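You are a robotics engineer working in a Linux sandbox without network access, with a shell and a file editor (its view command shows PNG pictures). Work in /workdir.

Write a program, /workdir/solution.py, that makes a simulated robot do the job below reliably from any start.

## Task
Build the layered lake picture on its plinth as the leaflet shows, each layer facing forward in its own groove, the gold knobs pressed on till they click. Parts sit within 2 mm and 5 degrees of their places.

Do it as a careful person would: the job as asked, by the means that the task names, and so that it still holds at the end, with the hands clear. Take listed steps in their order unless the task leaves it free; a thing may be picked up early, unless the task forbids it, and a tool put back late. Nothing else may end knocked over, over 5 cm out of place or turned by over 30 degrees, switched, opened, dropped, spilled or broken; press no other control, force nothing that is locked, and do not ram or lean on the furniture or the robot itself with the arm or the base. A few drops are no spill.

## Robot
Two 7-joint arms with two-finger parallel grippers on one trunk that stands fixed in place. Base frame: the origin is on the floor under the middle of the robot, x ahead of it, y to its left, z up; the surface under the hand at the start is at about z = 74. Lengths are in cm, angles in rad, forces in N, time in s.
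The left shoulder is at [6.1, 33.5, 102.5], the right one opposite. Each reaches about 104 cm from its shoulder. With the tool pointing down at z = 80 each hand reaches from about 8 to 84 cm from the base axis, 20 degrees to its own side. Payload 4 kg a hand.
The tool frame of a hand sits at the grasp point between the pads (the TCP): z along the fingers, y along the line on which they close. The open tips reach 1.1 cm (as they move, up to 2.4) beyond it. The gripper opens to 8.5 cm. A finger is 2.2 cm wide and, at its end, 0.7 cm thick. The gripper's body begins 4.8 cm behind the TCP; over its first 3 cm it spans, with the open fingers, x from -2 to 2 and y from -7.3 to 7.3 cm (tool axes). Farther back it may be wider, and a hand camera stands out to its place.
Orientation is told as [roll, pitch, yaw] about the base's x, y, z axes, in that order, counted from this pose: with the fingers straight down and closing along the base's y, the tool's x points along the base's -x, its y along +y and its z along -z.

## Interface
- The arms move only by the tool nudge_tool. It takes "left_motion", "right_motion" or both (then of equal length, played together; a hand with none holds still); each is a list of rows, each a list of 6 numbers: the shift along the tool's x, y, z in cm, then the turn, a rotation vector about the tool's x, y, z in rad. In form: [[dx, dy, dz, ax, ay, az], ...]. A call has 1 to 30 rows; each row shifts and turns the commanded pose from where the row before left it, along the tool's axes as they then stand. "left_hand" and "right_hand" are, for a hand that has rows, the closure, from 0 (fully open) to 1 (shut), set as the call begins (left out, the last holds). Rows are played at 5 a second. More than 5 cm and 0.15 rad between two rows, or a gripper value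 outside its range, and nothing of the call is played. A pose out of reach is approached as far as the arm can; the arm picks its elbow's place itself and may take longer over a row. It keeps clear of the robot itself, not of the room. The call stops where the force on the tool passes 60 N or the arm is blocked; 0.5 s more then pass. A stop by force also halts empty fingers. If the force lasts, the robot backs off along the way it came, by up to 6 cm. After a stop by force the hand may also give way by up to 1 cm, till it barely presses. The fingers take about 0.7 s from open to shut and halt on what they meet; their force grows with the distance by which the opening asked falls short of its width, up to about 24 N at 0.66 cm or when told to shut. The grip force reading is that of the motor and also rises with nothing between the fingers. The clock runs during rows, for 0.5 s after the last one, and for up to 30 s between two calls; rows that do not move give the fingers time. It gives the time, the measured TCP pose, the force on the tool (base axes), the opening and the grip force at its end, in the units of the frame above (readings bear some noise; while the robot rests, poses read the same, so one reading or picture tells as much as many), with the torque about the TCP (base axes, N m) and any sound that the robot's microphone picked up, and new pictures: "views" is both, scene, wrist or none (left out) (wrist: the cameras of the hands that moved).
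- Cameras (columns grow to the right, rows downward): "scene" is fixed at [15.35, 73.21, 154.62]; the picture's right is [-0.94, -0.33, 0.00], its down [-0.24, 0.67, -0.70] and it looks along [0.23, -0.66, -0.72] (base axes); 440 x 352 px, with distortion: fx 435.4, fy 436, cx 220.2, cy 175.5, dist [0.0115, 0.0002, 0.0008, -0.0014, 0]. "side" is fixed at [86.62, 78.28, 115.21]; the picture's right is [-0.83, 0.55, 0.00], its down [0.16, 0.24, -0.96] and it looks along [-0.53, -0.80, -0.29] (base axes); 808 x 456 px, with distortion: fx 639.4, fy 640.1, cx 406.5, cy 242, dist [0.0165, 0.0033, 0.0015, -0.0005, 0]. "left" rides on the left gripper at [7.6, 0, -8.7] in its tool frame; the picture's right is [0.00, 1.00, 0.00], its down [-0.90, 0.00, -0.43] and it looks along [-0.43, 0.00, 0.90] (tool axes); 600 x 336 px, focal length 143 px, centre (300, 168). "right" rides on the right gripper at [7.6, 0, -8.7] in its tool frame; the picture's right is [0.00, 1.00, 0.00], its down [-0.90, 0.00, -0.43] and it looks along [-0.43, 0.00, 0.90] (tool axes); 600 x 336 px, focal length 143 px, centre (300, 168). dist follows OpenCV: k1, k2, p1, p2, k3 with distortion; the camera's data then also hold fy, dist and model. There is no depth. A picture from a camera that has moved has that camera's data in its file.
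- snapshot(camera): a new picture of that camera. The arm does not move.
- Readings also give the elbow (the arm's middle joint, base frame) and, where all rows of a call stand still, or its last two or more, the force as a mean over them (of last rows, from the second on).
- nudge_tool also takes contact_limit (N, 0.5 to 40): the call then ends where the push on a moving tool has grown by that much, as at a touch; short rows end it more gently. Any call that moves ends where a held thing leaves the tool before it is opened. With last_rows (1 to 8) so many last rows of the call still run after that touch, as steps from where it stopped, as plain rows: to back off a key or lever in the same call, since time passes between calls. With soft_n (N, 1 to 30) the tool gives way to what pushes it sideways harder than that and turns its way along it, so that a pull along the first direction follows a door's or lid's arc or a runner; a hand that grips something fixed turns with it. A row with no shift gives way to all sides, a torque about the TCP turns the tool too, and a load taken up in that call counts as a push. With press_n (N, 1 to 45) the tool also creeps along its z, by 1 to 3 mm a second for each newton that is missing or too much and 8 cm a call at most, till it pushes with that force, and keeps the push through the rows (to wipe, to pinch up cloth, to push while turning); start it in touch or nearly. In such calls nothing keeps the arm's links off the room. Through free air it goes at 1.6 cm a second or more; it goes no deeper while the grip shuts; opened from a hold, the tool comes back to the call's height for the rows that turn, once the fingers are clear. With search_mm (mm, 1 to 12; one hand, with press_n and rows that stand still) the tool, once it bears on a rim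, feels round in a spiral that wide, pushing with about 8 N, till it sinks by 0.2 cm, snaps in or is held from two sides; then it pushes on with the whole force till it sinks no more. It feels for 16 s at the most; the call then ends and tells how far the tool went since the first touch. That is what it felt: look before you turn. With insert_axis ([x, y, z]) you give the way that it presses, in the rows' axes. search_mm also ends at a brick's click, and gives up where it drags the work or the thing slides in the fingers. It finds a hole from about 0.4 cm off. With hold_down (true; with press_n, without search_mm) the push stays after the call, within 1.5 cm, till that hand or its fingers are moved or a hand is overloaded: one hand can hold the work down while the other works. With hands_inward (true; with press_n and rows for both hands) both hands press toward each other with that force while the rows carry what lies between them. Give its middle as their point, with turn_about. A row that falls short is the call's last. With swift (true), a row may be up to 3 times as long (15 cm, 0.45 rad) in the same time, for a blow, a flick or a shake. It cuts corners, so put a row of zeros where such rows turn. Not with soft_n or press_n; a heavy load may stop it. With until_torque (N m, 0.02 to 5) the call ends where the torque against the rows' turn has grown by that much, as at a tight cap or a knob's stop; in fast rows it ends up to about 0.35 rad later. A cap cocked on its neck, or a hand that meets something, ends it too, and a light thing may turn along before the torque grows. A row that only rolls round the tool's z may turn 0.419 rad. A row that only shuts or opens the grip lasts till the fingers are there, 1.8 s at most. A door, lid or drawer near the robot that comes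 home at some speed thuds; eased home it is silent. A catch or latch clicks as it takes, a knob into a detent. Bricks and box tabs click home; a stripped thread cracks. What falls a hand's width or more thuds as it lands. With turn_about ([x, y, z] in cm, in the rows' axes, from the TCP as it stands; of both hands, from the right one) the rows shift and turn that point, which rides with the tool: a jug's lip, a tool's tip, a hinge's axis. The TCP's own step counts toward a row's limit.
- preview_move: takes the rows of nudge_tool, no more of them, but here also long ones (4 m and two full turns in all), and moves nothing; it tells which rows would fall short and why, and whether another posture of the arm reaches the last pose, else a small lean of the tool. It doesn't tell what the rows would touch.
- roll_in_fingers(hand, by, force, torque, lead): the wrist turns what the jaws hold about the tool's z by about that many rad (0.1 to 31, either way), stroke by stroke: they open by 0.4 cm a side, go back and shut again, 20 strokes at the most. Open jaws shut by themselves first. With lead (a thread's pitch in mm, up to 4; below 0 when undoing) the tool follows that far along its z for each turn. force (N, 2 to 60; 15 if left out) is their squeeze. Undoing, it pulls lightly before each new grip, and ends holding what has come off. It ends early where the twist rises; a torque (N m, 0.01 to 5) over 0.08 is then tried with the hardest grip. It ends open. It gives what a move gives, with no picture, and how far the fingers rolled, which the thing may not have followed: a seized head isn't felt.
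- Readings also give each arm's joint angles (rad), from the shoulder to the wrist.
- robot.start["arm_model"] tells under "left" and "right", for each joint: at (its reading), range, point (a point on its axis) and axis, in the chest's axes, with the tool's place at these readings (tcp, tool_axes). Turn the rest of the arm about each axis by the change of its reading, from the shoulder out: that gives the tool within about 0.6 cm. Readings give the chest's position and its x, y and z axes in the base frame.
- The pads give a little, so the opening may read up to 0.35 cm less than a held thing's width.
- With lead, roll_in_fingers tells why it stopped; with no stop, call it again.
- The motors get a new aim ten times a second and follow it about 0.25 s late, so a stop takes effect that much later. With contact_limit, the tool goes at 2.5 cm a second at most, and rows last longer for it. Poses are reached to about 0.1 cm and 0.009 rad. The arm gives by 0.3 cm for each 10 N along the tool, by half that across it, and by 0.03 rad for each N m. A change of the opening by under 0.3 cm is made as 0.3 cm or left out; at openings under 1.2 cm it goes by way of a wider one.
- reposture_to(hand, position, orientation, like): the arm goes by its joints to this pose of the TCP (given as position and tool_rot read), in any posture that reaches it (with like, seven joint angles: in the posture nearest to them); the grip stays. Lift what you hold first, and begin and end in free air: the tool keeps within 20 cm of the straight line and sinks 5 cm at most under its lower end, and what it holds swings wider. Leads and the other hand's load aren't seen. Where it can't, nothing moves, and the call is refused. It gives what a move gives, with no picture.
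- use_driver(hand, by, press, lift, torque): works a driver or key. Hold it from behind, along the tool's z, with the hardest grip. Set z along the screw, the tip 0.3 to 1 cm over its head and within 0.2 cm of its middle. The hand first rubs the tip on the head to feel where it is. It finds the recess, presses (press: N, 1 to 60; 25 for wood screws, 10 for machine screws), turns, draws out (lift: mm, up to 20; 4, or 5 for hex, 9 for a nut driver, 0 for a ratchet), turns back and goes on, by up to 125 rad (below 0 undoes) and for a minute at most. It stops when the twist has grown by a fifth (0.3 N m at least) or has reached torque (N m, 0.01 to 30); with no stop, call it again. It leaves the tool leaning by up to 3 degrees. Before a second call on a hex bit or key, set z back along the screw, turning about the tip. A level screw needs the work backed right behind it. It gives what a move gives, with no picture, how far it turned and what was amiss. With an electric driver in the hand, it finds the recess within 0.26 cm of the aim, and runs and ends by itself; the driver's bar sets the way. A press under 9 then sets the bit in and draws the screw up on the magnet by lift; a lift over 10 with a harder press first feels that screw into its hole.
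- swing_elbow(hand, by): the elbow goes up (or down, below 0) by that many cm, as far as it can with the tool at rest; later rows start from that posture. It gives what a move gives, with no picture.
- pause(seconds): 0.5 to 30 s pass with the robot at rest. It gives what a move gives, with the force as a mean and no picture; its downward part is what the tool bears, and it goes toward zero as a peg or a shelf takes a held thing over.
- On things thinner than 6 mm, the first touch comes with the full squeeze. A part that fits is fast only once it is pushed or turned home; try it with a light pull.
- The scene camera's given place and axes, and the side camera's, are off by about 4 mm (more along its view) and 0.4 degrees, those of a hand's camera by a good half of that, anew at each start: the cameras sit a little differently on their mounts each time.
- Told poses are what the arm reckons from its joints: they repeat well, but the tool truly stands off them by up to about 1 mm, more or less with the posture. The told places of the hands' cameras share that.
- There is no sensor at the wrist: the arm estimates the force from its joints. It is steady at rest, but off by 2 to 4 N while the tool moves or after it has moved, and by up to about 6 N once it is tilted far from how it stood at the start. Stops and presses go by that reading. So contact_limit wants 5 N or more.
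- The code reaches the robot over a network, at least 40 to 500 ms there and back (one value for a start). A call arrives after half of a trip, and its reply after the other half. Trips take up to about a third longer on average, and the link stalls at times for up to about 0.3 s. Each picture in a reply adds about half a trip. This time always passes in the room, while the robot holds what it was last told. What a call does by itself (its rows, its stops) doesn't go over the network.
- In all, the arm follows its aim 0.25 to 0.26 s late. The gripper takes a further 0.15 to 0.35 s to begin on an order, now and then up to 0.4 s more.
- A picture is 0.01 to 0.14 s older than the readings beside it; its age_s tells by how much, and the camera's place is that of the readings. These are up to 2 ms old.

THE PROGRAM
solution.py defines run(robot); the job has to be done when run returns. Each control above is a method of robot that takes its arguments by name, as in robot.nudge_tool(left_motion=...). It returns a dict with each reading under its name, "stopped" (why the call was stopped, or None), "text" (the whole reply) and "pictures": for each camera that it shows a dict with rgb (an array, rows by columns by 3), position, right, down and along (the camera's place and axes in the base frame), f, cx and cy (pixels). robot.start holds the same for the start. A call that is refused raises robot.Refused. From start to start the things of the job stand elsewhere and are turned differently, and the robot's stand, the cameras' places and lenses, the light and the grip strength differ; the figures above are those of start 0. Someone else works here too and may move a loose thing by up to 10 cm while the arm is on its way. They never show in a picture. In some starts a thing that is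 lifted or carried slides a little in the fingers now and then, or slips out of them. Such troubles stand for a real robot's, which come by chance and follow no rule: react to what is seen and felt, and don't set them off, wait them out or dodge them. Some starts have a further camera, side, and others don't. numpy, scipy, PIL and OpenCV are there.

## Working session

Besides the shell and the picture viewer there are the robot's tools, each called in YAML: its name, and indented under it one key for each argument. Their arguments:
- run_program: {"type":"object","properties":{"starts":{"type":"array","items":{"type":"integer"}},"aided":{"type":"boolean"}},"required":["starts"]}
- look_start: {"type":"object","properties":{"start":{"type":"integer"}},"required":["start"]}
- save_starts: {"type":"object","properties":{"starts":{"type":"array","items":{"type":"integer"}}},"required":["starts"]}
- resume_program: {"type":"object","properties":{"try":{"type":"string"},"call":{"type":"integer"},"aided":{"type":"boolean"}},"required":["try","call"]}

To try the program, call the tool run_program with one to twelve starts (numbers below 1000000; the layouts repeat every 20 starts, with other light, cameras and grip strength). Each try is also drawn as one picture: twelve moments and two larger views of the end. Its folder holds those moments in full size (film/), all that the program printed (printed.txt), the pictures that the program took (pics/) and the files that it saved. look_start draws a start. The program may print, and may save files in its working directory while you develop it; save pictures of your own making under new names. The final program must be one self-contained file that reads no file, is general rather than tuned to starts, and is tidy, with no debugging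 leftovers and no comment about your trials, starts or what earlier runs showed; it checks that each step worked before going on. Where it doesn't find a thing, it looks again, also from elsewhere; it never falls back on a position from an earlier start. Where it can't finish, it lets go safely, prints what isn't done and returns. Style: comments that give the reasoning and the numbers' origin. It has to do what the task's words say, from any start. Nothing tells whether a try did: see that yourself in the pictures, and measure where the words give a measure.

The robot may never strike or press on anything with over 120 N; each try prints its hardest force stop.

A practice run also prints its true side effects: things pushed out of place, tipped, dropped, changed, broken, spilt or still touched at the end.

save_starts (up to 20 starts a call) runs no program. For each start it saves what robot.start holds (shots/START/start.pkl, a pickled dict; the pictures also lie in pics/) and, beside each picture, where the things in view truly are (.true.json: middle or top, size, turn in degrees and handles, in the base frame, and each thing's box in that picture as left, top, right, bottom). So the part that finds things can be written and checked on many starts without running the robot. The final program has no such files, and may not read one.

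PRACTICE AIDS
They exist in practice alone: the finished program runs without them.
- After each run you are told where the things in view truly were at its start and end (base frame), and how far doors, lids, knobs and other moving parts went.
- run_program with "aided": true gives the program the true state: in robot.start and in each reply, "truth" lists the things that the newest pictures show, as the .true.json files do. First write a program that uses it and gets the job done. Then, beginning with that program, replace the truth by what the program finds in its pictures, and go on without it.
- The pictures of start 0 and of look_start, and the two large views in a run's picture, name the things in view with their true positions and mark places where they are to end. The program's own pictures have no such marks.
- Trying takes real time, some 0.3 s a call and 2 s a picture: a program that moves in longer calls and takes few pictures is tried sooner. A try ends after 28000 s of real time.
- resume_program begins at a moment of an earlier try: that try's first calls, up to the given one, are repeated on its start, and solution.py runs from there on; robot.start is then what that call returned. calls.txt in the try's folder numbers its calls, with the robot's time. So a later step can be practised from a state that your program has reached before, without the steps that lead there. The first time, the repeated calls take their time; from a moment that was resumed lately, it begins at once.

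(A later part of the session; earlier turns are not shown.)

```bash
cd /workdir && ls && ls src dev && wc -l src/*.py dev/*.py && cat dev/mk.sh && cat src/a_head.py src/b_arm.py
```

```text
dev
pics
runs
shots
solution.py
src
start0
v
dev:
base.py
e1.py
e2.py
e3.py
e4.py
e5.py
e6.py
e7.py
e8.py
kin.py
lay.py
lib.py
mk.sh
mont.py
rec.py
rect.py
res.py
slides.py
small.pkl
t1.py
t10.py
t11.py
t12.py
t13.py
t14.py
t15.py
t16.py
t17.py
t18.py
t19.py
t2.py
t20.py
t21.py
t22.py
t23.py
t24.py
t25.py
t26.py
t27.py
t28.py
t29.py
t3.py
t30.py
t31.py
t32.py
t33.py
t34.py
t35.py
t4.py
t5.py
t6.py
t7.py
t8.py
t9.py
vis.py

src:
a_head.py
b_arm.py
c_view.py
d_models.py
e_plan.py
f_small.py
m_builder.py
n_small.py
    83 src/a_head.py
   274 src/b_arm.py
   213 src/c_view.py
   136 src/d_models.py
   195 src/e_plan.py
   243 src/f_small.py
   387 src/m_builder.py
   279 src/n_small.py
    41 dev/base.py
    27 dev/e1.py
    46 dev/e2.py
    26 dev/e3.py
    91 dev/e4.py
    38 dev/e5.py
    47 dev/e6.py
    29 dev/e7.py
    28 dev/e8.py
    49 dev/kin.py
    13 dev/lay.py
  1810 dev/lib.py
    16 dev/mont.py
    46 dev/rec.py
    23 dev/rect.py
    18 dev/res.py
     8 dev/slides.py
    19 dev/t1.py
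    10 dev/t10.py
     8 dev/t11.py
     6 dev/t12.py
    12 dev/t13.py
    13 dev/t14.py
     5 dev/t15.py
     9 dev/t16.py
    34 dev/t17.py
    15 dev/t18.py
    12 dev/t19.py
     9 dev/t2.py
     9 dev/t20.py
    12 dev/t21.py
    11 dev/t22.py
    12 dev/t23.py
    20 dev/t24.py
     6 dev/t25.py
     9 dev/t26.py
     7 dev/t27.py
    18 dev/t28.py
    13 dev/t29.py
    16 dev/t3.py
    11 dev/t30.py
    18 dev/t31.py
    17 dev/t32.py
    11 dev/t33.py
    25 dev/t34.py
     5 dev/t35.py
    15 dev/t4.py
    10 dev/t5.py
     6 dev/t6.py
    23 dev/t7.py
    16 dev/t8.py
     9 dev/t9.py
    29 dev/vis.py
  4646 total
cd /workdir; cat src/[a-y]_*.py > dev/lib.py
import time

import cv2
import numpy as np
from scipy import ndimage
from scipy.optimize import linear_sum_assignment
from scipy.spatial.transform import Rotation

UP = np.array([0.0, 0.0, 1.0])
HAND_DOWN = np.diag([-1.0, 1.0, -1.0])      # tool axes at roll = pitch = yaw = 0


class Trouble(Exception):
    """A step did not work; the caller tries again or gives up."""


class Lost(Trouble):
    """The carried part is no longer in the fingers."""


def unit(v):
    v = np.asarray(v, float)
    return v / np.linalg.norm(v)


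def turn(vector):
    return cv2.Rodrigues(np.asarray(vector, float))[0]


def turn_of(matrix):
    return Rotation.from_matrix(matrix).as_rotvec()


def about_z(angle):
    return turn([0.0, 0.0, angle])


def wrap(angle):
    return (angle + np.pi) % (2 * np.pi) - np.pi


class Pose:
    """A rigid frame: R holds its axes as columns, p is its origin (cm)."""

    def __init__(self, p=(0, 0, 0), R=None):
        self.p = np.array(p, float)
        self.R = np.eye(3) if R is None else np.array(R, float)

    def __mul__(self, other):
        return Pose(self.p + self.R @ other.p, self.R @ other.R)

    def __call__(self, points):
        return np.asarray(points, float) @ self.R.T + self.p

    @property
    def inv(self):
        return Pose(-self.R.T @ self.p, self.R.T)

    @property
    def yaw(self):
        return np.arctan2(self.R[1, 0], self.R[0, 0])

    def shifted(self, by):
        return Pose(self.p + by, self.R)

    def raised(self, by):
        return Pose(self.p + by * UP, self.R)

    def at_height(self, z):
        return Pose([self.p[0], self.p[1], z], self.R)

    def moved(self, step):
        """Shifted and turned along its own axes by a 6-vector."""
        return self * Pose(step[:3], turn(step[3:]))


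def flat(x, y, z, yaw):
    return Pose([x, y, z], about_z(yaw))


def hand_down(p, yaw, lean=0.0):
    """Fingers down. The camera lies toward yaw + 180 degrees; a lean lowers it."""
    return Pose(p, about_z(yaw) @ HAND_DOWN @ turn([0, -lean, 0]))


# ---------------------------------------------------------------- arms

class Chain:
    """Kinematics of one arm, from the model given with the start."""

    def __init__(self, start, side):
        model = start["arm_model"][side]
        chest = Pose(start["chest position"], np.array(start["chest axes"]).T)
        self.q0 = np.array(model["at"])
        self.limits = np.array(model["range"])
        self.points = chest(model["point"])
        self.axes = np.array([unit(chest.R @ a) for a in model["axis"]])
        axes = Rotation.from_matrix(np.array(model["tool_axes"]).T).as_matrix()
        self.tool = chest * Pose(model["tcp"], axes)
        self.wrist = np.linalg.norm(self.tool.p - self.points[5])
        # Shoulder to wrist, with the elbow still bent by half a radian.
        self.span = 0.968 * np.linalg.norm(np.diff(self.points[1::2], axis=0), axis=1).sum()

    def ceiling(self, pose):
        """The greatest height at which the arm can hold the tool over this place."""
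        wrist = pose.p - self.wrist * pose.R[:, 2] - self.points[1]
        rise = self.span ** 2 - wrist[0] ** 2 - wrist[1] ** 2
        return pose.p[2] - wrist[2] + np.sqrt(rise) if rise > 0 else -np.inf

    def forward(self, q):
        R, t, points, axes = np.eye(3), np.zeros(3), [], []
        for point, axis, angle in zip(self.points, self.axes, q - self.q0):
            points.append(R @ point + t)
            axes.append(R @ axis)
            step = turn(axis * angle)
            t = t + R @ (point - step @ point)
            R = R @ step
        return Pose(t, R) * self.tool, np.array(points), np.array(axes)

    def error(self, pose, q):
        """The way from the tool to the pose, and the Jacobian; 30 cm count as one radian."""
        now, points, axes = self.forward(q)
        error = np.r_[(pose.p - now.p) / 30, cv2.Rodrigues(pose.R @ now.R.T)[0].ravel()]
        return error, np.vstack([np.cross(axes, now.p - points).T / 30, axes.T])

    def solve(self, pose, q):
        """Newton steps from q; the third joint (the elbow's swing) stays as it is."""
        q = np.array(q, float)
        for _ in range(30):
            error, J = self.error(pose, q)
            if np.linalg.norm(error) < 5e-4:
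                return q
            J[:, 2] = 0
            step = np.linalg.solve(J.T @ J + 1e-4 * np.eye(7), J.T @ error)
            q += step * min(1.0, 0.6 / np.abs(step).max())
        return None

    def follow(self, poses, q):
        """The joints after these poses, moving as little as they can, as rows move them.

        None if a joint comes near its stop or the arm nearly stretches or straightens its wrist.
        """
        q = np.array(q, float)
        least = min(0.12, self.room(q) - 0.01)
        for pose in poses:
            for _ in range(2):
                error, J = self.error(pose, q)
                q += J.T @ np.linalg.solve(J @ J.T + 1e-4 * np.eye(6), error)
            if np.linalg.norm(error) > 0.03 or self.room(q) < least or q[3] < 0.3:
                return None
        return q

    def room(self, q):
        """Least distance of a joint from its stop (rad). The elbow needs far less: the pose fixes its bend."""
        return np.minimum(q - self.limits[:, 0], (self.limits[:, 1] - q) * [1, 1, 1, 6, 1, 1, 1]).min()

    def posture(self, pose, swings=(0.0, 0.3, -0.3, 0.6, -0.6), margin=0.15):
        """An elbow-up posture that reaches the pose with room at all stops, or None."""
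        wrist = pose.p - self.wrist * pose.R[:, 2] - self.points[0]
        heading = np.arctan2(wrist[1], wrist[0])
        roll = (heading - pose.yaw) * self.axes[0][2]
        for swing in swings:
            q = self.solve(pose, [heading * self.axes[0][2], 0.6, swing, 1.5, 0, 1.1, -roll])
            if q is not None and self.room(wrap(q)) > margin and q[5] > 0.15 and abs(q[4]) < 2.0:
                return wrap(q)
        return None


class Hand:
    """One arm with its gripper and camera."""

    def __init__(self, robot, side):
        self.robot, self.side = robot, side
        self.chain = Chain(robot.start, side)
        self.closure = 0.0
        self.fix = Pose()             # the camera's true frame within the told one
        self.safe = CLEAR             # the height at which hand and load pass over everything
        self.table = None             # the table's tint in this camera
        self.bias = np.zeros(3)       # the tool's place by the camera's reading, less that by its own
        self.read(robot.start)
        self.aim = self.pose          # the commanded pose, from which rows count
        self.sure = True              # False where a touch has left the aim only roughly known

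    def read(self, reply):
        side = self.side
        self.reply = reply
        R = Rotation.from_euler("xyz", reply[side + "_tool_rot"]).as_matrix() @ HAND_DOWN
        self.pose = Pose(reply[side + "_position"] + self.bias, R)
        self.q = np.array(reply[side + "_joint angles"])
        self.force = np.array(reply[side + "_force"])
        self.width = reply[side + "_gripper_width"]

    def play(self, poses, opening=None, **options):
        """Send the poses as rows. Returns why the call stopped, or None."""
        if opening is not None:
            self.closure = float(np.clip(1 - opening / 8.5, 0, 1))
        for first in range(0, len(poses), 30):
            rows, last = [], self.aim
            for pose in poses[first:first + 30]:
                step = last.inv * pose
                rows.append([float(v) for v in np.r_[step.p, turn_of(step.R)]])
                last = pose
            call = {self.side + "_motion": rows, **options}
            if opening is not None and first == 0:
                call[self.side + "_hand"] = self.closure
            self.read(self.robot.nudge_tool(**call))
            self.aim = last
            if self.reply["stopped"] or "press_n" in options or "soft_n" in options:
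                self.aim, self.sure = self.pose, False
            if self.reply["stopped"]:
                return self.reply["stopped"]
        return None

    def line(self, goal, step=4.0, start=None):
        """Poses on the straight way to the goal, at most step cm and 0.147 rad apart."""
        start = start or self.aim
        swing = turn_of(start.R.T @ goal.R)
        n = int(max(1, np.ceil(np.linalg.norm(goal.p - start.p) / step - 1e-6),
                    np.ceil(np.linalg.norm(swing) / 0.147)))
        return [Pose(start.p + (goal.p - start.p) * k / n, start.R @ turn(swing * k / n))
                for k in range(1, n + 1)]

    def check(self, stopped):
        if stopped and "left the tool" in stopped:
            raise Lost("the part slipped out of the %s hand" % self.side)
        if stopped:
            raise Trouble("the %s hand %s" % (self.side, stopped))

    def arrive(self, stopped):
        """Check a move through free air, and keep the aim in step with the readings."""
        self.check(stopped)
        for _ in range(2):
            off = self.aim.inv * self.pose
            off = np.r_[off.p, turn_of(off.R)]
            short = self.sure and (np.linalg.norm(off[:3]) > 0.4 or np.linalg.norm(off[3:]) > 0.02)
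            if not short:
                self.aim = self.aim.moved(off * (0.4 if self.sure else 1.0))
                self.sure = True
                return
            self.check(self.play([self.aim] * 3))         # it may only be lagging
        self.aim, self.sure = self.pose, False
        raise Trouble("the %s hand fell short of its aim" % self.side)

    def lower(self, z, step=0.4, force=6):
        """Straight down to this height, or till something bears. Returns whether it did."""
        stopped = self.play(self.line(self.aim.at_height(z), step), contact_limit=force)
        if stopped and "as much as was asked" not in stopped:
            self.check(stopped)
        return bool(stopped)

    def touch(self, z):
        """Lower a held part so slowly that it won't be pushed along in the pads. Returns the height reached."""
        self.lower(z, 0.1, 5)
        return self.pose.p[2]

    def feed(self, aim, rim, end, shifts):
        """Lower a part past a rim, down to the end (both heights of the TCP). Returns whether it went in.

        Where it lands on the rim it is lifted, and tried again at the next shift.
        """
        ahead = about_z(aim.yaw)
        for shift in shifts:
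            self.move(self.aim.at_height(rim + 0.35), aim.shifted(ahead @ shift).at_height(rim + 0.35))
            # 0.35 cm too deep means about 4 N, whatever the force reading does.
            self.lower(rim - 0.35, 0.15, 5)
            if self.pose.p[2] < rim - 0.15 and self.touch(end) < rim - 0.6 * (rim - end):
                note("  fed", shift, self.pose.p - aim.p, "%.2f %.2f" % (rim - self.pose.p[2], rim - end))
                return True
            note("  miss", shift, self.pose.p - aim.p, "%.2f" % (rim - self.pose.p[2]))
        return False

    def press(self, force, rows=5, **options):
        """Push straight down with this force, however the tool leans."""
        down = (self.aim.R.T @ -UP).tolist()
        stopped = self.play([self.aim] * rows, press_n=force, insert_axis=down, **options)
        if stopped and "left the tool" in stopped:
            self.check(stopped)

    def move(self, *legs, opening=None, **options):
        """Straight moves that end in free air; a leg is a pose or (pose, cm per row)."""
        poses = []
        for leg in legs:
            goal, step = leg if isinstance(leg, tuple) else (leg, 4.0)
            poses += self.line(goal, step, poses[-1] if poses else None)
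        self.arrive(self.play(poses, opening, **options))

    def route(self, goal, height, start, q):
        """Rows up to the height, across and down, and the joints after them; None if there are none.

        The tool turns about the vertical the short way, or the long way if a joint forbids that.
        Far out, the way sinks under the height as far as the arm's length demands.
        """
        def lowered(pose):
            return pose.at_height(min(pose.p[2], max(self.chain.ceiling(pose), min(start.p[2], goal.p[2]))))

        first, over = (pose.at_height(max(height, pose.p[2])) for pose in (start, goal))
        up = self.line(lowered(first), start=start) if lowered(first).p[2] > start.p[2] else []
        down = self.line(goal, start=lowered(over)) if lowered(over).p[2] > goal.p[2] else []
        whole = over.R @ first.R.T
        short = np.arctan2(whole[1, 0] - whole[0, 1], whole[0, 0] + whole[1, 1])
        tilt = turn_of((about_z(short) @ first.R).T @ over.R)
        way = max(np.linalg.norm(over.p - first.p), np.linalg.norm(lowered(over).p - lowered(first).p))
        for spin in (short, short - np.copysign(2 * np.pi, short)):
            n = int(max(1, np.ceil(way / 4.0), np.ceil((abs(spin) + np.linalg.norm(tilt)) / 0.145)))
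            rows = list(up)
            for k in np.arange(1, n + 1) / n:
                pose = Pose(first.p + (over.p - first.p) * k, about_z(spin * k) @ first.R @ turn(tilt * k))
                rows += self.line(lowered(pose), 4.9, rows[-1] if rows else start)
            rows += down or self.line(goal, start=rows[-1])[int(np.allclose(goal.p, rows[-1].p)):]
            end = self.chain.follow(rows, q)
            if end is not None:
                return rows, end
        return None

    def travel(self, goal, height=0.0, opening=None):
        """Go to the goal by way of the height; by the joints where rows can't do it."""
        if abs(self.q[2]) > 1.0:              # rows let the elbow drift sideways over time
            self.read(self.robot.swing_elbow(hand=self.side, by=30))
        way = self.route(goal, height, self.aim, self.q)
        if way:
            self.arrive(self.play(way[0], opening))
            return
        # Going by the joints, the tool may sink by some cm on the way.
        first, over = (pose.at_height(max(pose.p[2], min(height + 4, self.chain.ceiling(pose))))
                       for pose in (self.aim, goal))
        q = self.chain.posture(over)
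        if q is None:
            raise Trouble("out of the %s hand's reach" % self.side)
        self.move(first, opening=opening)
        self.reposture(over, q)
        self.move(goal)

    def reposture(self, goal, q):
        angles = Rotation.from_matrix(goal.R @ HAND_DOWN).as_euler("xyz")
        try:
            self.read(self.robot.reposture_to(hand=self.side, position=(goal.p - self.bias).tolist(),
                                              orientation=angles.tolist(), like=q.tolist()))
        except self.robot.Refused as why:
            raise Trouble("the %s arm found no way: %s" % (self.side, why))
        self.aim = self.pose if self.reply["stopped"] else goal
        self.arrive(self.reply["stopped"])

    def grip(self, opening):
        """Drive the fingers to this opening (cm) and wait for them."""
        self.play([self.aim], opening)
        return self.width

    def look(self):
        """A picture. Its camera pose is the finest reading there is, so it also trims the others."""
        view = View(self.robot.snapshot(camera=self.side)["pictures"][self.side], self.fix, self.width)
        if self.table is None:
            self.table = table_tint(view)
        view.colours = Colours(view.rgb, self.table)
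        trim = 0.3 * (view.tool.p - self.pose.p)
        self.bias = self.bias + trim
        self.aim, self.pose = self.aim.shifted(trim), self.pose.shifted(trim)
        return view
```

```bash
cd /workdir && cat src/c_view.py src/d_models.py
```

```text
# ---------------------------------------------------------------- pictures

# The hand camera's nominal place on the tool (from the robot's description).
MOUNT = Pose([7.56, 0.0, -8.73], np.array([[0, 1, 0], [-0.9025, 0, -0.4307], [-0.4307, 0, 0.9025]]).T)


def finger_reach(opening):
    """How far the tips stand beyond the TCP; they move on an arc as they shut."""
    return 2.4 - 1.3 * (max(opening, 0.0) / 8.5) ** 2.6


class Box:
    """A box given by its frame and its lower and upper corner in that frame."""

    def __init__(self, pose, low, high):
        self.pose, self.low, self.high = pose, np.array(low, float), np.array(high, float)

    def hides(self, eye, points, grow=0.0):
        """Whether the box, grown all round, lies between the eye above and each point under its top."""
        back = self.pose.inv
        a = back(eye)
        ray = back(points) - a
        ray[np.abs(ray) < 1e-9] = 1e-9
        t0, t1 = (self.low - grow - a) / ray, (self.high + grow - a) / ray
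        enter, leave = np.minimum(t0, t1).max(1), np.maximum(t0, t1).min(1)
        top = self.pose((self.low + self.high) / 2)[2] + np.abs(self.pose.R[2]) @ (self.high - self.low) / 2
        return (enter < leave) & (enter < 1) & (leave > 0) & (points[:, 2] < top - 0.15)

    def distance(self, points):
        local = self.pose.inv(points)
        return np.linalg.norm(np.maximum(0, np.maximum(self.low - local, local - self.high)), axis=1)


class View:
    """A hand camera's picture. fix is the camera's true frame within the told one."""

    def __init__(self, picture, fix, opening):
        axes = np.array([picture["right"], picture["down"], picture["along"]], float).T
        self.told = Pose(picture["position"], Rotation.from_matrix(axes).as_matrix())
        self.camera = self.told * fix
        self.tool = self.told * MOUNT.inv
        self.opening = opening
        self.f = float(picture["f"])
        self.centre = np.array([picture["cx"] - 0.5, picture["cy"] - 0.5])   # as array indices
        self.rgb = np.asarray(picture["rgb"], np.float32)
        if picture.get("dist") is not None:
            (cx, cy), fy = self.centre, picture.get("fy", self.f)
            self.rgb = cv2.undistort(self.rgb, np.array([[self.f, 0, cx], [0, fy, cy], [0, 0, 1]]),
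                                     np.array(picture["dist"], float), None,
                                     np.array([[self.f, 0, cx], [0, self.f, cy], [0, 0, 1]]))

    def pixels(self, points, camera=None):
        local = (camera or self.camera).inv(points)
        return self.f * local[..., :2] / np.maximum(local[..., 2:], 0.1) + self.centre

    def rays(self, pixels):
        plane = (np.asarray(pixels, float) - self.centre) / self.f
        return np.concatenate([plane, np.ones_like(plane[..., :1])], -1) @ self.camera.R.T

    def on_level(self, pixels, z):
        rays = self.rays(pixels)
        return self.camera.p + rays * (z - self.camera.p[2]) / rays[..., 2:]

    def sample(self, pixels, image=None):
        pixels = np.asarray(pixels, np.float32)
        grid = pixels.reshape(pixels.shape[0], -1, 2)
        image = self.rgb if image is None else image
        out = cv2.remap(image, grid, None, cv2.INTER_LINEAR, borderMode=cv2.BORDER_REPLICATE)
        return out.reshape(pixels.shape[:-1] + image.shape[2:])

    def inside(self, pixels, margin=3):
        height, width = self.rgb.shape[:2]
        return (pixels > margin).all(-1) & (pixels < [width - 1 - margin, height - 1 - margin]).all(-1)

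    def shows(self, points, boxes=(), grow=0.25):
        """Whether points are in the picture, and hidden neither by the gripper nor by boxes."""
        half, tip = self.opening / 2, finger_reach(self.opening)
        gripper = [Box(self.tool, [-1.1, half, -3], [1.1, half + 1.3, tip]),
                   Box(self.tool, [-1.1, -half - 1.3, -3], [1.1, -half, tip]),
                   Box(self.tool, [-2, -7.3, -12], [2, 7.3, tip - 3.7])]
        seen = self.inside(self.pixels(points))
        for box in [*gripper, *boxes]:
            seen &= ~box.hides(self.camera.p, points, grow)
        return seen


def woodness(rgb):
    """Red over green, which shade hardly changes: wood 0.16, board 0.02, table -0.03."""
    return (rgb[..., 0] - rgb[..., 1]) / (rgb[..., 0] + rgb[..., 1] + 12)


def lightness(rgb):
    return np.log(rgb.sum(-1) + 20)


def any_change(rgb):
    return np.log(rgb + 10)


def ink(rgb):
    """High for what is dyed or dark, low for the white board."""
    return (rgb.max(-1) - 2 * rgb.min(-1)) / 100


class Edges:
    """Points on a part's edges, each with the edge's direction and the way out of the part.

    cue maps colours to a number that falls by at least drop from inside to outside,
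    or to three numbers of which one changes by that much.
    """

    def __init__(self, points, along, out, cue, drop):
        self.points = np.asarray(points, float).reshape(-1, 3)
        self.along = np.broadcast_to(along, self.points.shape)
        self.out = np.broadcast_to(out, self.points.shape)
        self.cue, self.drop = cue, drop

    def placed(self, pose):
        return Edges(pose(self.points), self.along @ pose.R.T, self.out @ pose.R.T, self.cue, self.drop)

    def only(self, keep):
        return Edges(self.points[keep], self.along[keep], self.out[keep], self.cue, self.drop)


def segment(a, b, out, cue, drop, spacing=0.35):
    a, b = np.array(a, float), np.array(b, float)
    n = max(2, int(round(np.linalg.norm(b - a) / spacing)) + 1)
    return Edges(np.linspace(a, b, n), unit(b - a), np.array(out, float), cue, drop)


def circle(centre, radius, cue, drop, n=16):
    """A level circle; a negative radius makes it a hole."""
    angle = np.arange(n) * 2 * np.pi / n
    out = np.c_[np.cos(angle), np.sin(angle), np.zeros(n)]
    return Edges(np.array(centre) + abs(radius) * out, np.cross(UP, out), np.sign(radius) * out, cue, drop)


def measure(view, pose, edges, reach, boxes=(), screened=True):
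    """Find the edges near where the pose puts them.

    Returns the model points found, their picture normals, how far along these they lie,
    and how many were looked for.
    """
    world = pose(edges.points)
    at = view.pixels(world)
    keep = view.shows(world, boxes) if screened else view.inside(at)
    if not keep.any():
        return np.zeros((0, 3)), np.zeros((0, 2)), np.zeros(0), 0
    world, at = world[keep], at[keep]
    along = view.pixels(world + 0.01 * edges.along[keep] @ pose.R.T) - at
    along /= np.linalg.norm(along, axis=1, keepdims=True) + 1e-12
    normal = along[:, ::-1] * [1, -1]
    outward = view.pixels(world + 0.01 * edges.out[keep] @ pose.R.T) - at
    normal *= np.sign((normal * outward).sum(1, keepdims=True))
    steps = np.arange(-reach - 2.5, reach + 2.51, 0.5)
    line = at[:, None] + steps[:, None] * normal[:, None]
    profile = sum(view.sample(line + k * along[:, None]) for k in (-0.7, 0, 0.7)) / 3
    cue = edges.cue(profile)
    fall = cue[:, 3:-7] + cue[:, 2:-8] - cue[:, 7:-3] - cue[:, 8:-2]
    if fall.ndim == 3:
        fall = np.abs(fall).max(2)
    best = np.argmax(fall * (1 - 0.3 * (steps[5:-5] / reach) ** 2), 1)
    rows = np.arange(len(best))
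    good = fall[rows, best] / 2 > edges.drop
    # Below a pixel: where the colour is half way between the two sides' colours.
    window = profile[rows[:, None], best[:, None] + np.arange(1, 10)]
    inner, outer = window[:, :2].mean(1), window[:, -2:].mean(1)
    change = outer - inner
    mix = ((window - inner[:, None]) * change[:, None]).sum(2) / ((change ** 2).sum(1)[:, None] + 1)
    centre = steps[best + 5]
    offset = centre + 1.75 - 0.5 * mix[:, 1:-1].sum(1)
    good &= np.abs(offset - centre) < 1.3
    return edges.points[keep][good], normal[good], ((at * normal).sum(1) + offset)[good], int(keep.sum())


class Fit:
    """Moves a model's numbers x till its edges lie on those in the pictures.

    place(x) gives a (camera, part) pose for each view; edges(view, part) gives the edges to seek.
    spread is how far each number is expected to be from its first guess.
    """

    def __init__(self, views, place, edges, guess, spread, reaches=(6, 3, 1.5), boxes=(), screened=True):
        guess, spread = np.array(guess, float), np.array(spread, float)
        x = guess.copy()
        for reach in reaches:
            found, self.sought = [], 0
            for view, (camera, part) in zip(views, place(x)):
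                seen_as = view.camera * camera.inv * part
                parts = [measure(view, seen_as, e, reach, boxes, screened) for e in edges(view, seen_as)]
                found.append([np.concatenate([p[i] for p in parts]) for i in range(3)])
                self.sought += sum(p[3] for p in parts)

            def misses(x):
                return np.concatenate([(view.pixels(part(points), camera) * normal).sum(1) - target
                                       for view, (camera, part), (points, normal, target)
                                       in zip(views, place(x), found)])

            miss = misses(x)
            J = np.stack([(misses(x + d) - miss) * 1e3 for d in np.diag(spread) * 1e-3], 1)
            step = np.zeros(len(x))
            # Outliers lose their say step by step; 0.5 px is an edge point's worth.
            for scale in reach * np.array([1.0, 0.6, 0.4, 0.3, 0.3]):
                weight = 1 / (1 + ((miss + J @ step) / scale) ** 2) ** 2 / 0.5 ** 2
                normal_matrix = J.T @ (J * weight[:, None]) + np.eye(len(x))
                step = -np.linalg.solve(normal_matrix, J.T @ (weight * miss) + (x - guess) / spread)
            x = x + step * spread
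        self.x, self.miss, self.found = x, misses(x), found
        self.error = np.sqrt(np.diag(np.linalg.inv(normal_matrix))) * spread
        self.count = int((np.abs(self.miss) < 0.8).sum())
        self.share = self.count / max(self.sought, 1)


# ---------------------------------------------------------------- the kit

PLINTH = (9.0, 5.4, 2.4)        # half length, half depth, height; its frame lies in its top
SLOT = (6.95, 1.4)
ROSE_HOLE = (4.0, -3.5)


def slab_edges(view, pose, half, height, cue, drop, way=1, corner=0.7, feet=True):
    """The outline of a slab, or with way = -1 of a window in it.

    Each side of the outline is a top edge, or the foot of a wall that is in sight.
    """
    eye, edges = pose.inv(view.camera.p), []
    for axis in (0, 1):
        for sign in (-1, 1):
            out, along = sign * np.eye(3)[axis], np.eye(3)[1 - axis] * (half[1 - axis] - corner)
            wall = way * (eye @ out - half[axis]) * height / (eye[2] + height) * view.f / eye[2]
            # A wall under 3 px wide blurs into its top edge.
            if wall < 0.5 or (wall > 3 if feet else wall < 1.5):
                middle = out * half[axis] - UP * height * (wall > 3)
                edges.append(segment(middle - along, middle + along, way * out, cue, drop))
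    return edges


def plinth_edges(view, pose):
    """The outline, and the rims of the dark slots and holes."""
    edges = slab_edges(view, pose, PLINTH[:2], PLINTH[2], woodness, 0.04)
    for sign in (-1, 1):
        x, y = sign * SLOT[0], SLOT[1]
        edges.append(circle([sign * ROSE_HOLE[0], ROSE_HOLE[1], 0], -0.32, any_change, 0.2, 8))
        for k in (-1, 1):
            edges.append(segment([x + k * 0.44, y - 1.6, 0], [x + k * 0.44, y + 1.6, 0], [-k, 0, 0], lightness, 0.2, 0.6))
            edges.append(segment([x - 0.15, y + k * 2.03, 0], [x + 0.15, y + k * 2.03, 0], [0, -k, 0], lightness, 0.2))
    return edges


# A side's frame lies where its tenon leaves the panel; x is the way that its grooves face.
PANEL = (0.435, 2.97, 9.8)      # half thickness, half width, height
RIB, TENON, PIN, PIN_RADIUS = 0.52, 1.4, 1.8, 0.4
SIDE_BOX = ([-PANEL[0], -PANEL[1], 0], [PANEL[0] + RIB, PANEL[1], PANEL[2]])


def lack_of_red(rgb):
    return -np.log(rgb[..., 0] + 10)


def side_edges(view, pose):
    """The outline of the teal panel. Ribs cover its inner face, so that never counts as teal."""
    t, w, h = PANEL
    eye = pose.inv(view.camera.p)
    back, near = eye[0] < -t, np.sign(eye[1])
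    end = abs(eye[1]) > w + 0.5

    def edge(a, b, out, spacing=0.35):
        return segment(a, b, out, lack_of_red, 0.15, spacing)

    edges = [edge([-t + 0.2, -near * w, h], [t - 0.2, -near * w, h], [0, -near, 0], 0.15)]
    if end:
        edges += [edge([t, near * w, 0.4], [t, near * w, h - 0.4], [1, 0, 0]),
                  edge([-t + 0.2, near * w, 0], [t - 0.2, near * w, 0], [0, 0, -1], 0.1),
                  segment([-t + 0.2, near * w, h], [t - 0.2, near * w, h], UP, any_change, 0.12, 0.1)]
    if back:
        edges += [edge([-t, -w + 0.3, 0], [-t, w - 0.3, 0], [0, 0, -1]),
                  edge([-t, -near * w, 0.4], [-t, -near * w, h - 0.4], [0, -near, 0])]
    else:
        edges += [edge([-t, sign * 1.2, h], [-t, sign * (w - 0.2), h], [-1, 0, 0]) for sign in (-1, 1)]
        if end:
            edges.append(edge([-t, near * w, 0.4], [-t, near * w, h - 0.4], [-1, 0, 0]))
    return edges


def top_edges(view, pose):
    """What shows of a standing side from above: the teal top's outline and the pin's far rim."""
    t, w, h = PANEL
    eye = pose.inv(view.camera.p)
    rim = circle([0, 0, h + PIN], PIN_RADIUS, woodness, 0.06, 16)
    edges = [rim.only(rim.out @ eye < 1.5)]
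    for sign in (-1, 1):
        if eye[0] > -t - 0.3:
            edges.append(segment([-t, sign * 1.5, h], [-t, sign * (w - 0.2), h], [-1, 0, 0], lack_of_red, 0.15, 0.2))
        if sign * eye[1] < w + 0.3:
            edges.append(segment([0.2 - t, sign * w, h], [t - 0.2, sign * w, h], [0, sign, 0], lack_of_red, 0.15, 0.08))
    return edges


# A layer's frame lies in the middle of its lower edge; its front faces -y, as the plinth's does.
LAYER = (6.45, 0.15, 9.6)       # half width, half thickness, height
LAYER_BOX = ([-LAYER[0], -LAYER[1], 0], LAYER)
GROOVE_PITCH = 0.8
# The leaflet's order from the back to the front, each with its tint against the table's.
LAYERS = {"sky": (0.48, -0.67, -0.4), "mountain": (0.2, 0.3, -0.8), "pines": (0.02, -0.03, -1.2),
          "lake": (-0.42, 0.43, -0.7), "boat": (0.85, -0.08, -0.95), "reeds": (-0.15, -0.55, -0.4),
          "window": (-0.27, 0.04, -1.15)}


def layer_edges(view, pose):
    """The outline of a layer seen edge-on from above, where it stands out beyond the rack's rails."""
    w, t, h = LAYER
    eye = pose.inv(view.camera.p)
    edges = []
    for end in (-1, 1):
        edges.append(segment([end * w, -0.06, h], [end * w, 0.06, h], [end, 0, 0], ink, 0.2, 0.03))
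        for face in (-1, 1):
            inner = [end * w, face * t, 2.5] if face * eye[1] > t else [end * 4.3, face * t, h]
            edges.append(segment(inner, [end * (w - 0.2), face * t, h - 0.05], [0, face, 0], ink, 0.2,
                                 np.linalg.norm(np.subtract(inner, [end * w, 0, h])) / 7))
    return edges


def layer_corner(view, pose):
    """Of a layer in the hand, the lower corner under the camera ends the outline."""
    end = np.sign(pose.inv(view.camera.p)[0])
    return [segment([end * LAYER[0], -0.04, 0], [end * LAYER[0], 0.04, 0], [end, 0, 0], ink, 0.15, 0.02)]


RACK_PITCH = 3.8
PLATE = (8.2, 2.8, 0.7)         # half length, half width, thickness; its frame lies in its top
WINDOW = (5.6, 2.05)
PLATE_BOX = ([-PLATE[0], -PLATE[1], -PLATE[2]], [PLATE[0], PLATE[1], 0])


def plate_edges(view, pose, cue=woodness, drop=0.04, feet=True):
    return (slab_edges(view, pose, PLATE[:2], PLATE[2], cue, drop, 1, 0.5, feet)
            + slab_edges(view, pose, WINDOW, PLATE[2], cue, drop, -1, 0.5, feet))


def held_plate_edges(view, pose):
    """In the hand the plate may be seen against other wood."""
    return plate_edges(view, pose, any_change, 0.1) + [circle([s * SLOT[0], 0, 0], -0.44, any_change, 0.15) for s in (-1, 1)]


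def fitted_plate_edges(view, pose):
    """On the frame the feet of the plate's walls are lost against the layers, so only top edges count."""
    return plate_edges(view, pose, any_change, 0.12, False)
```

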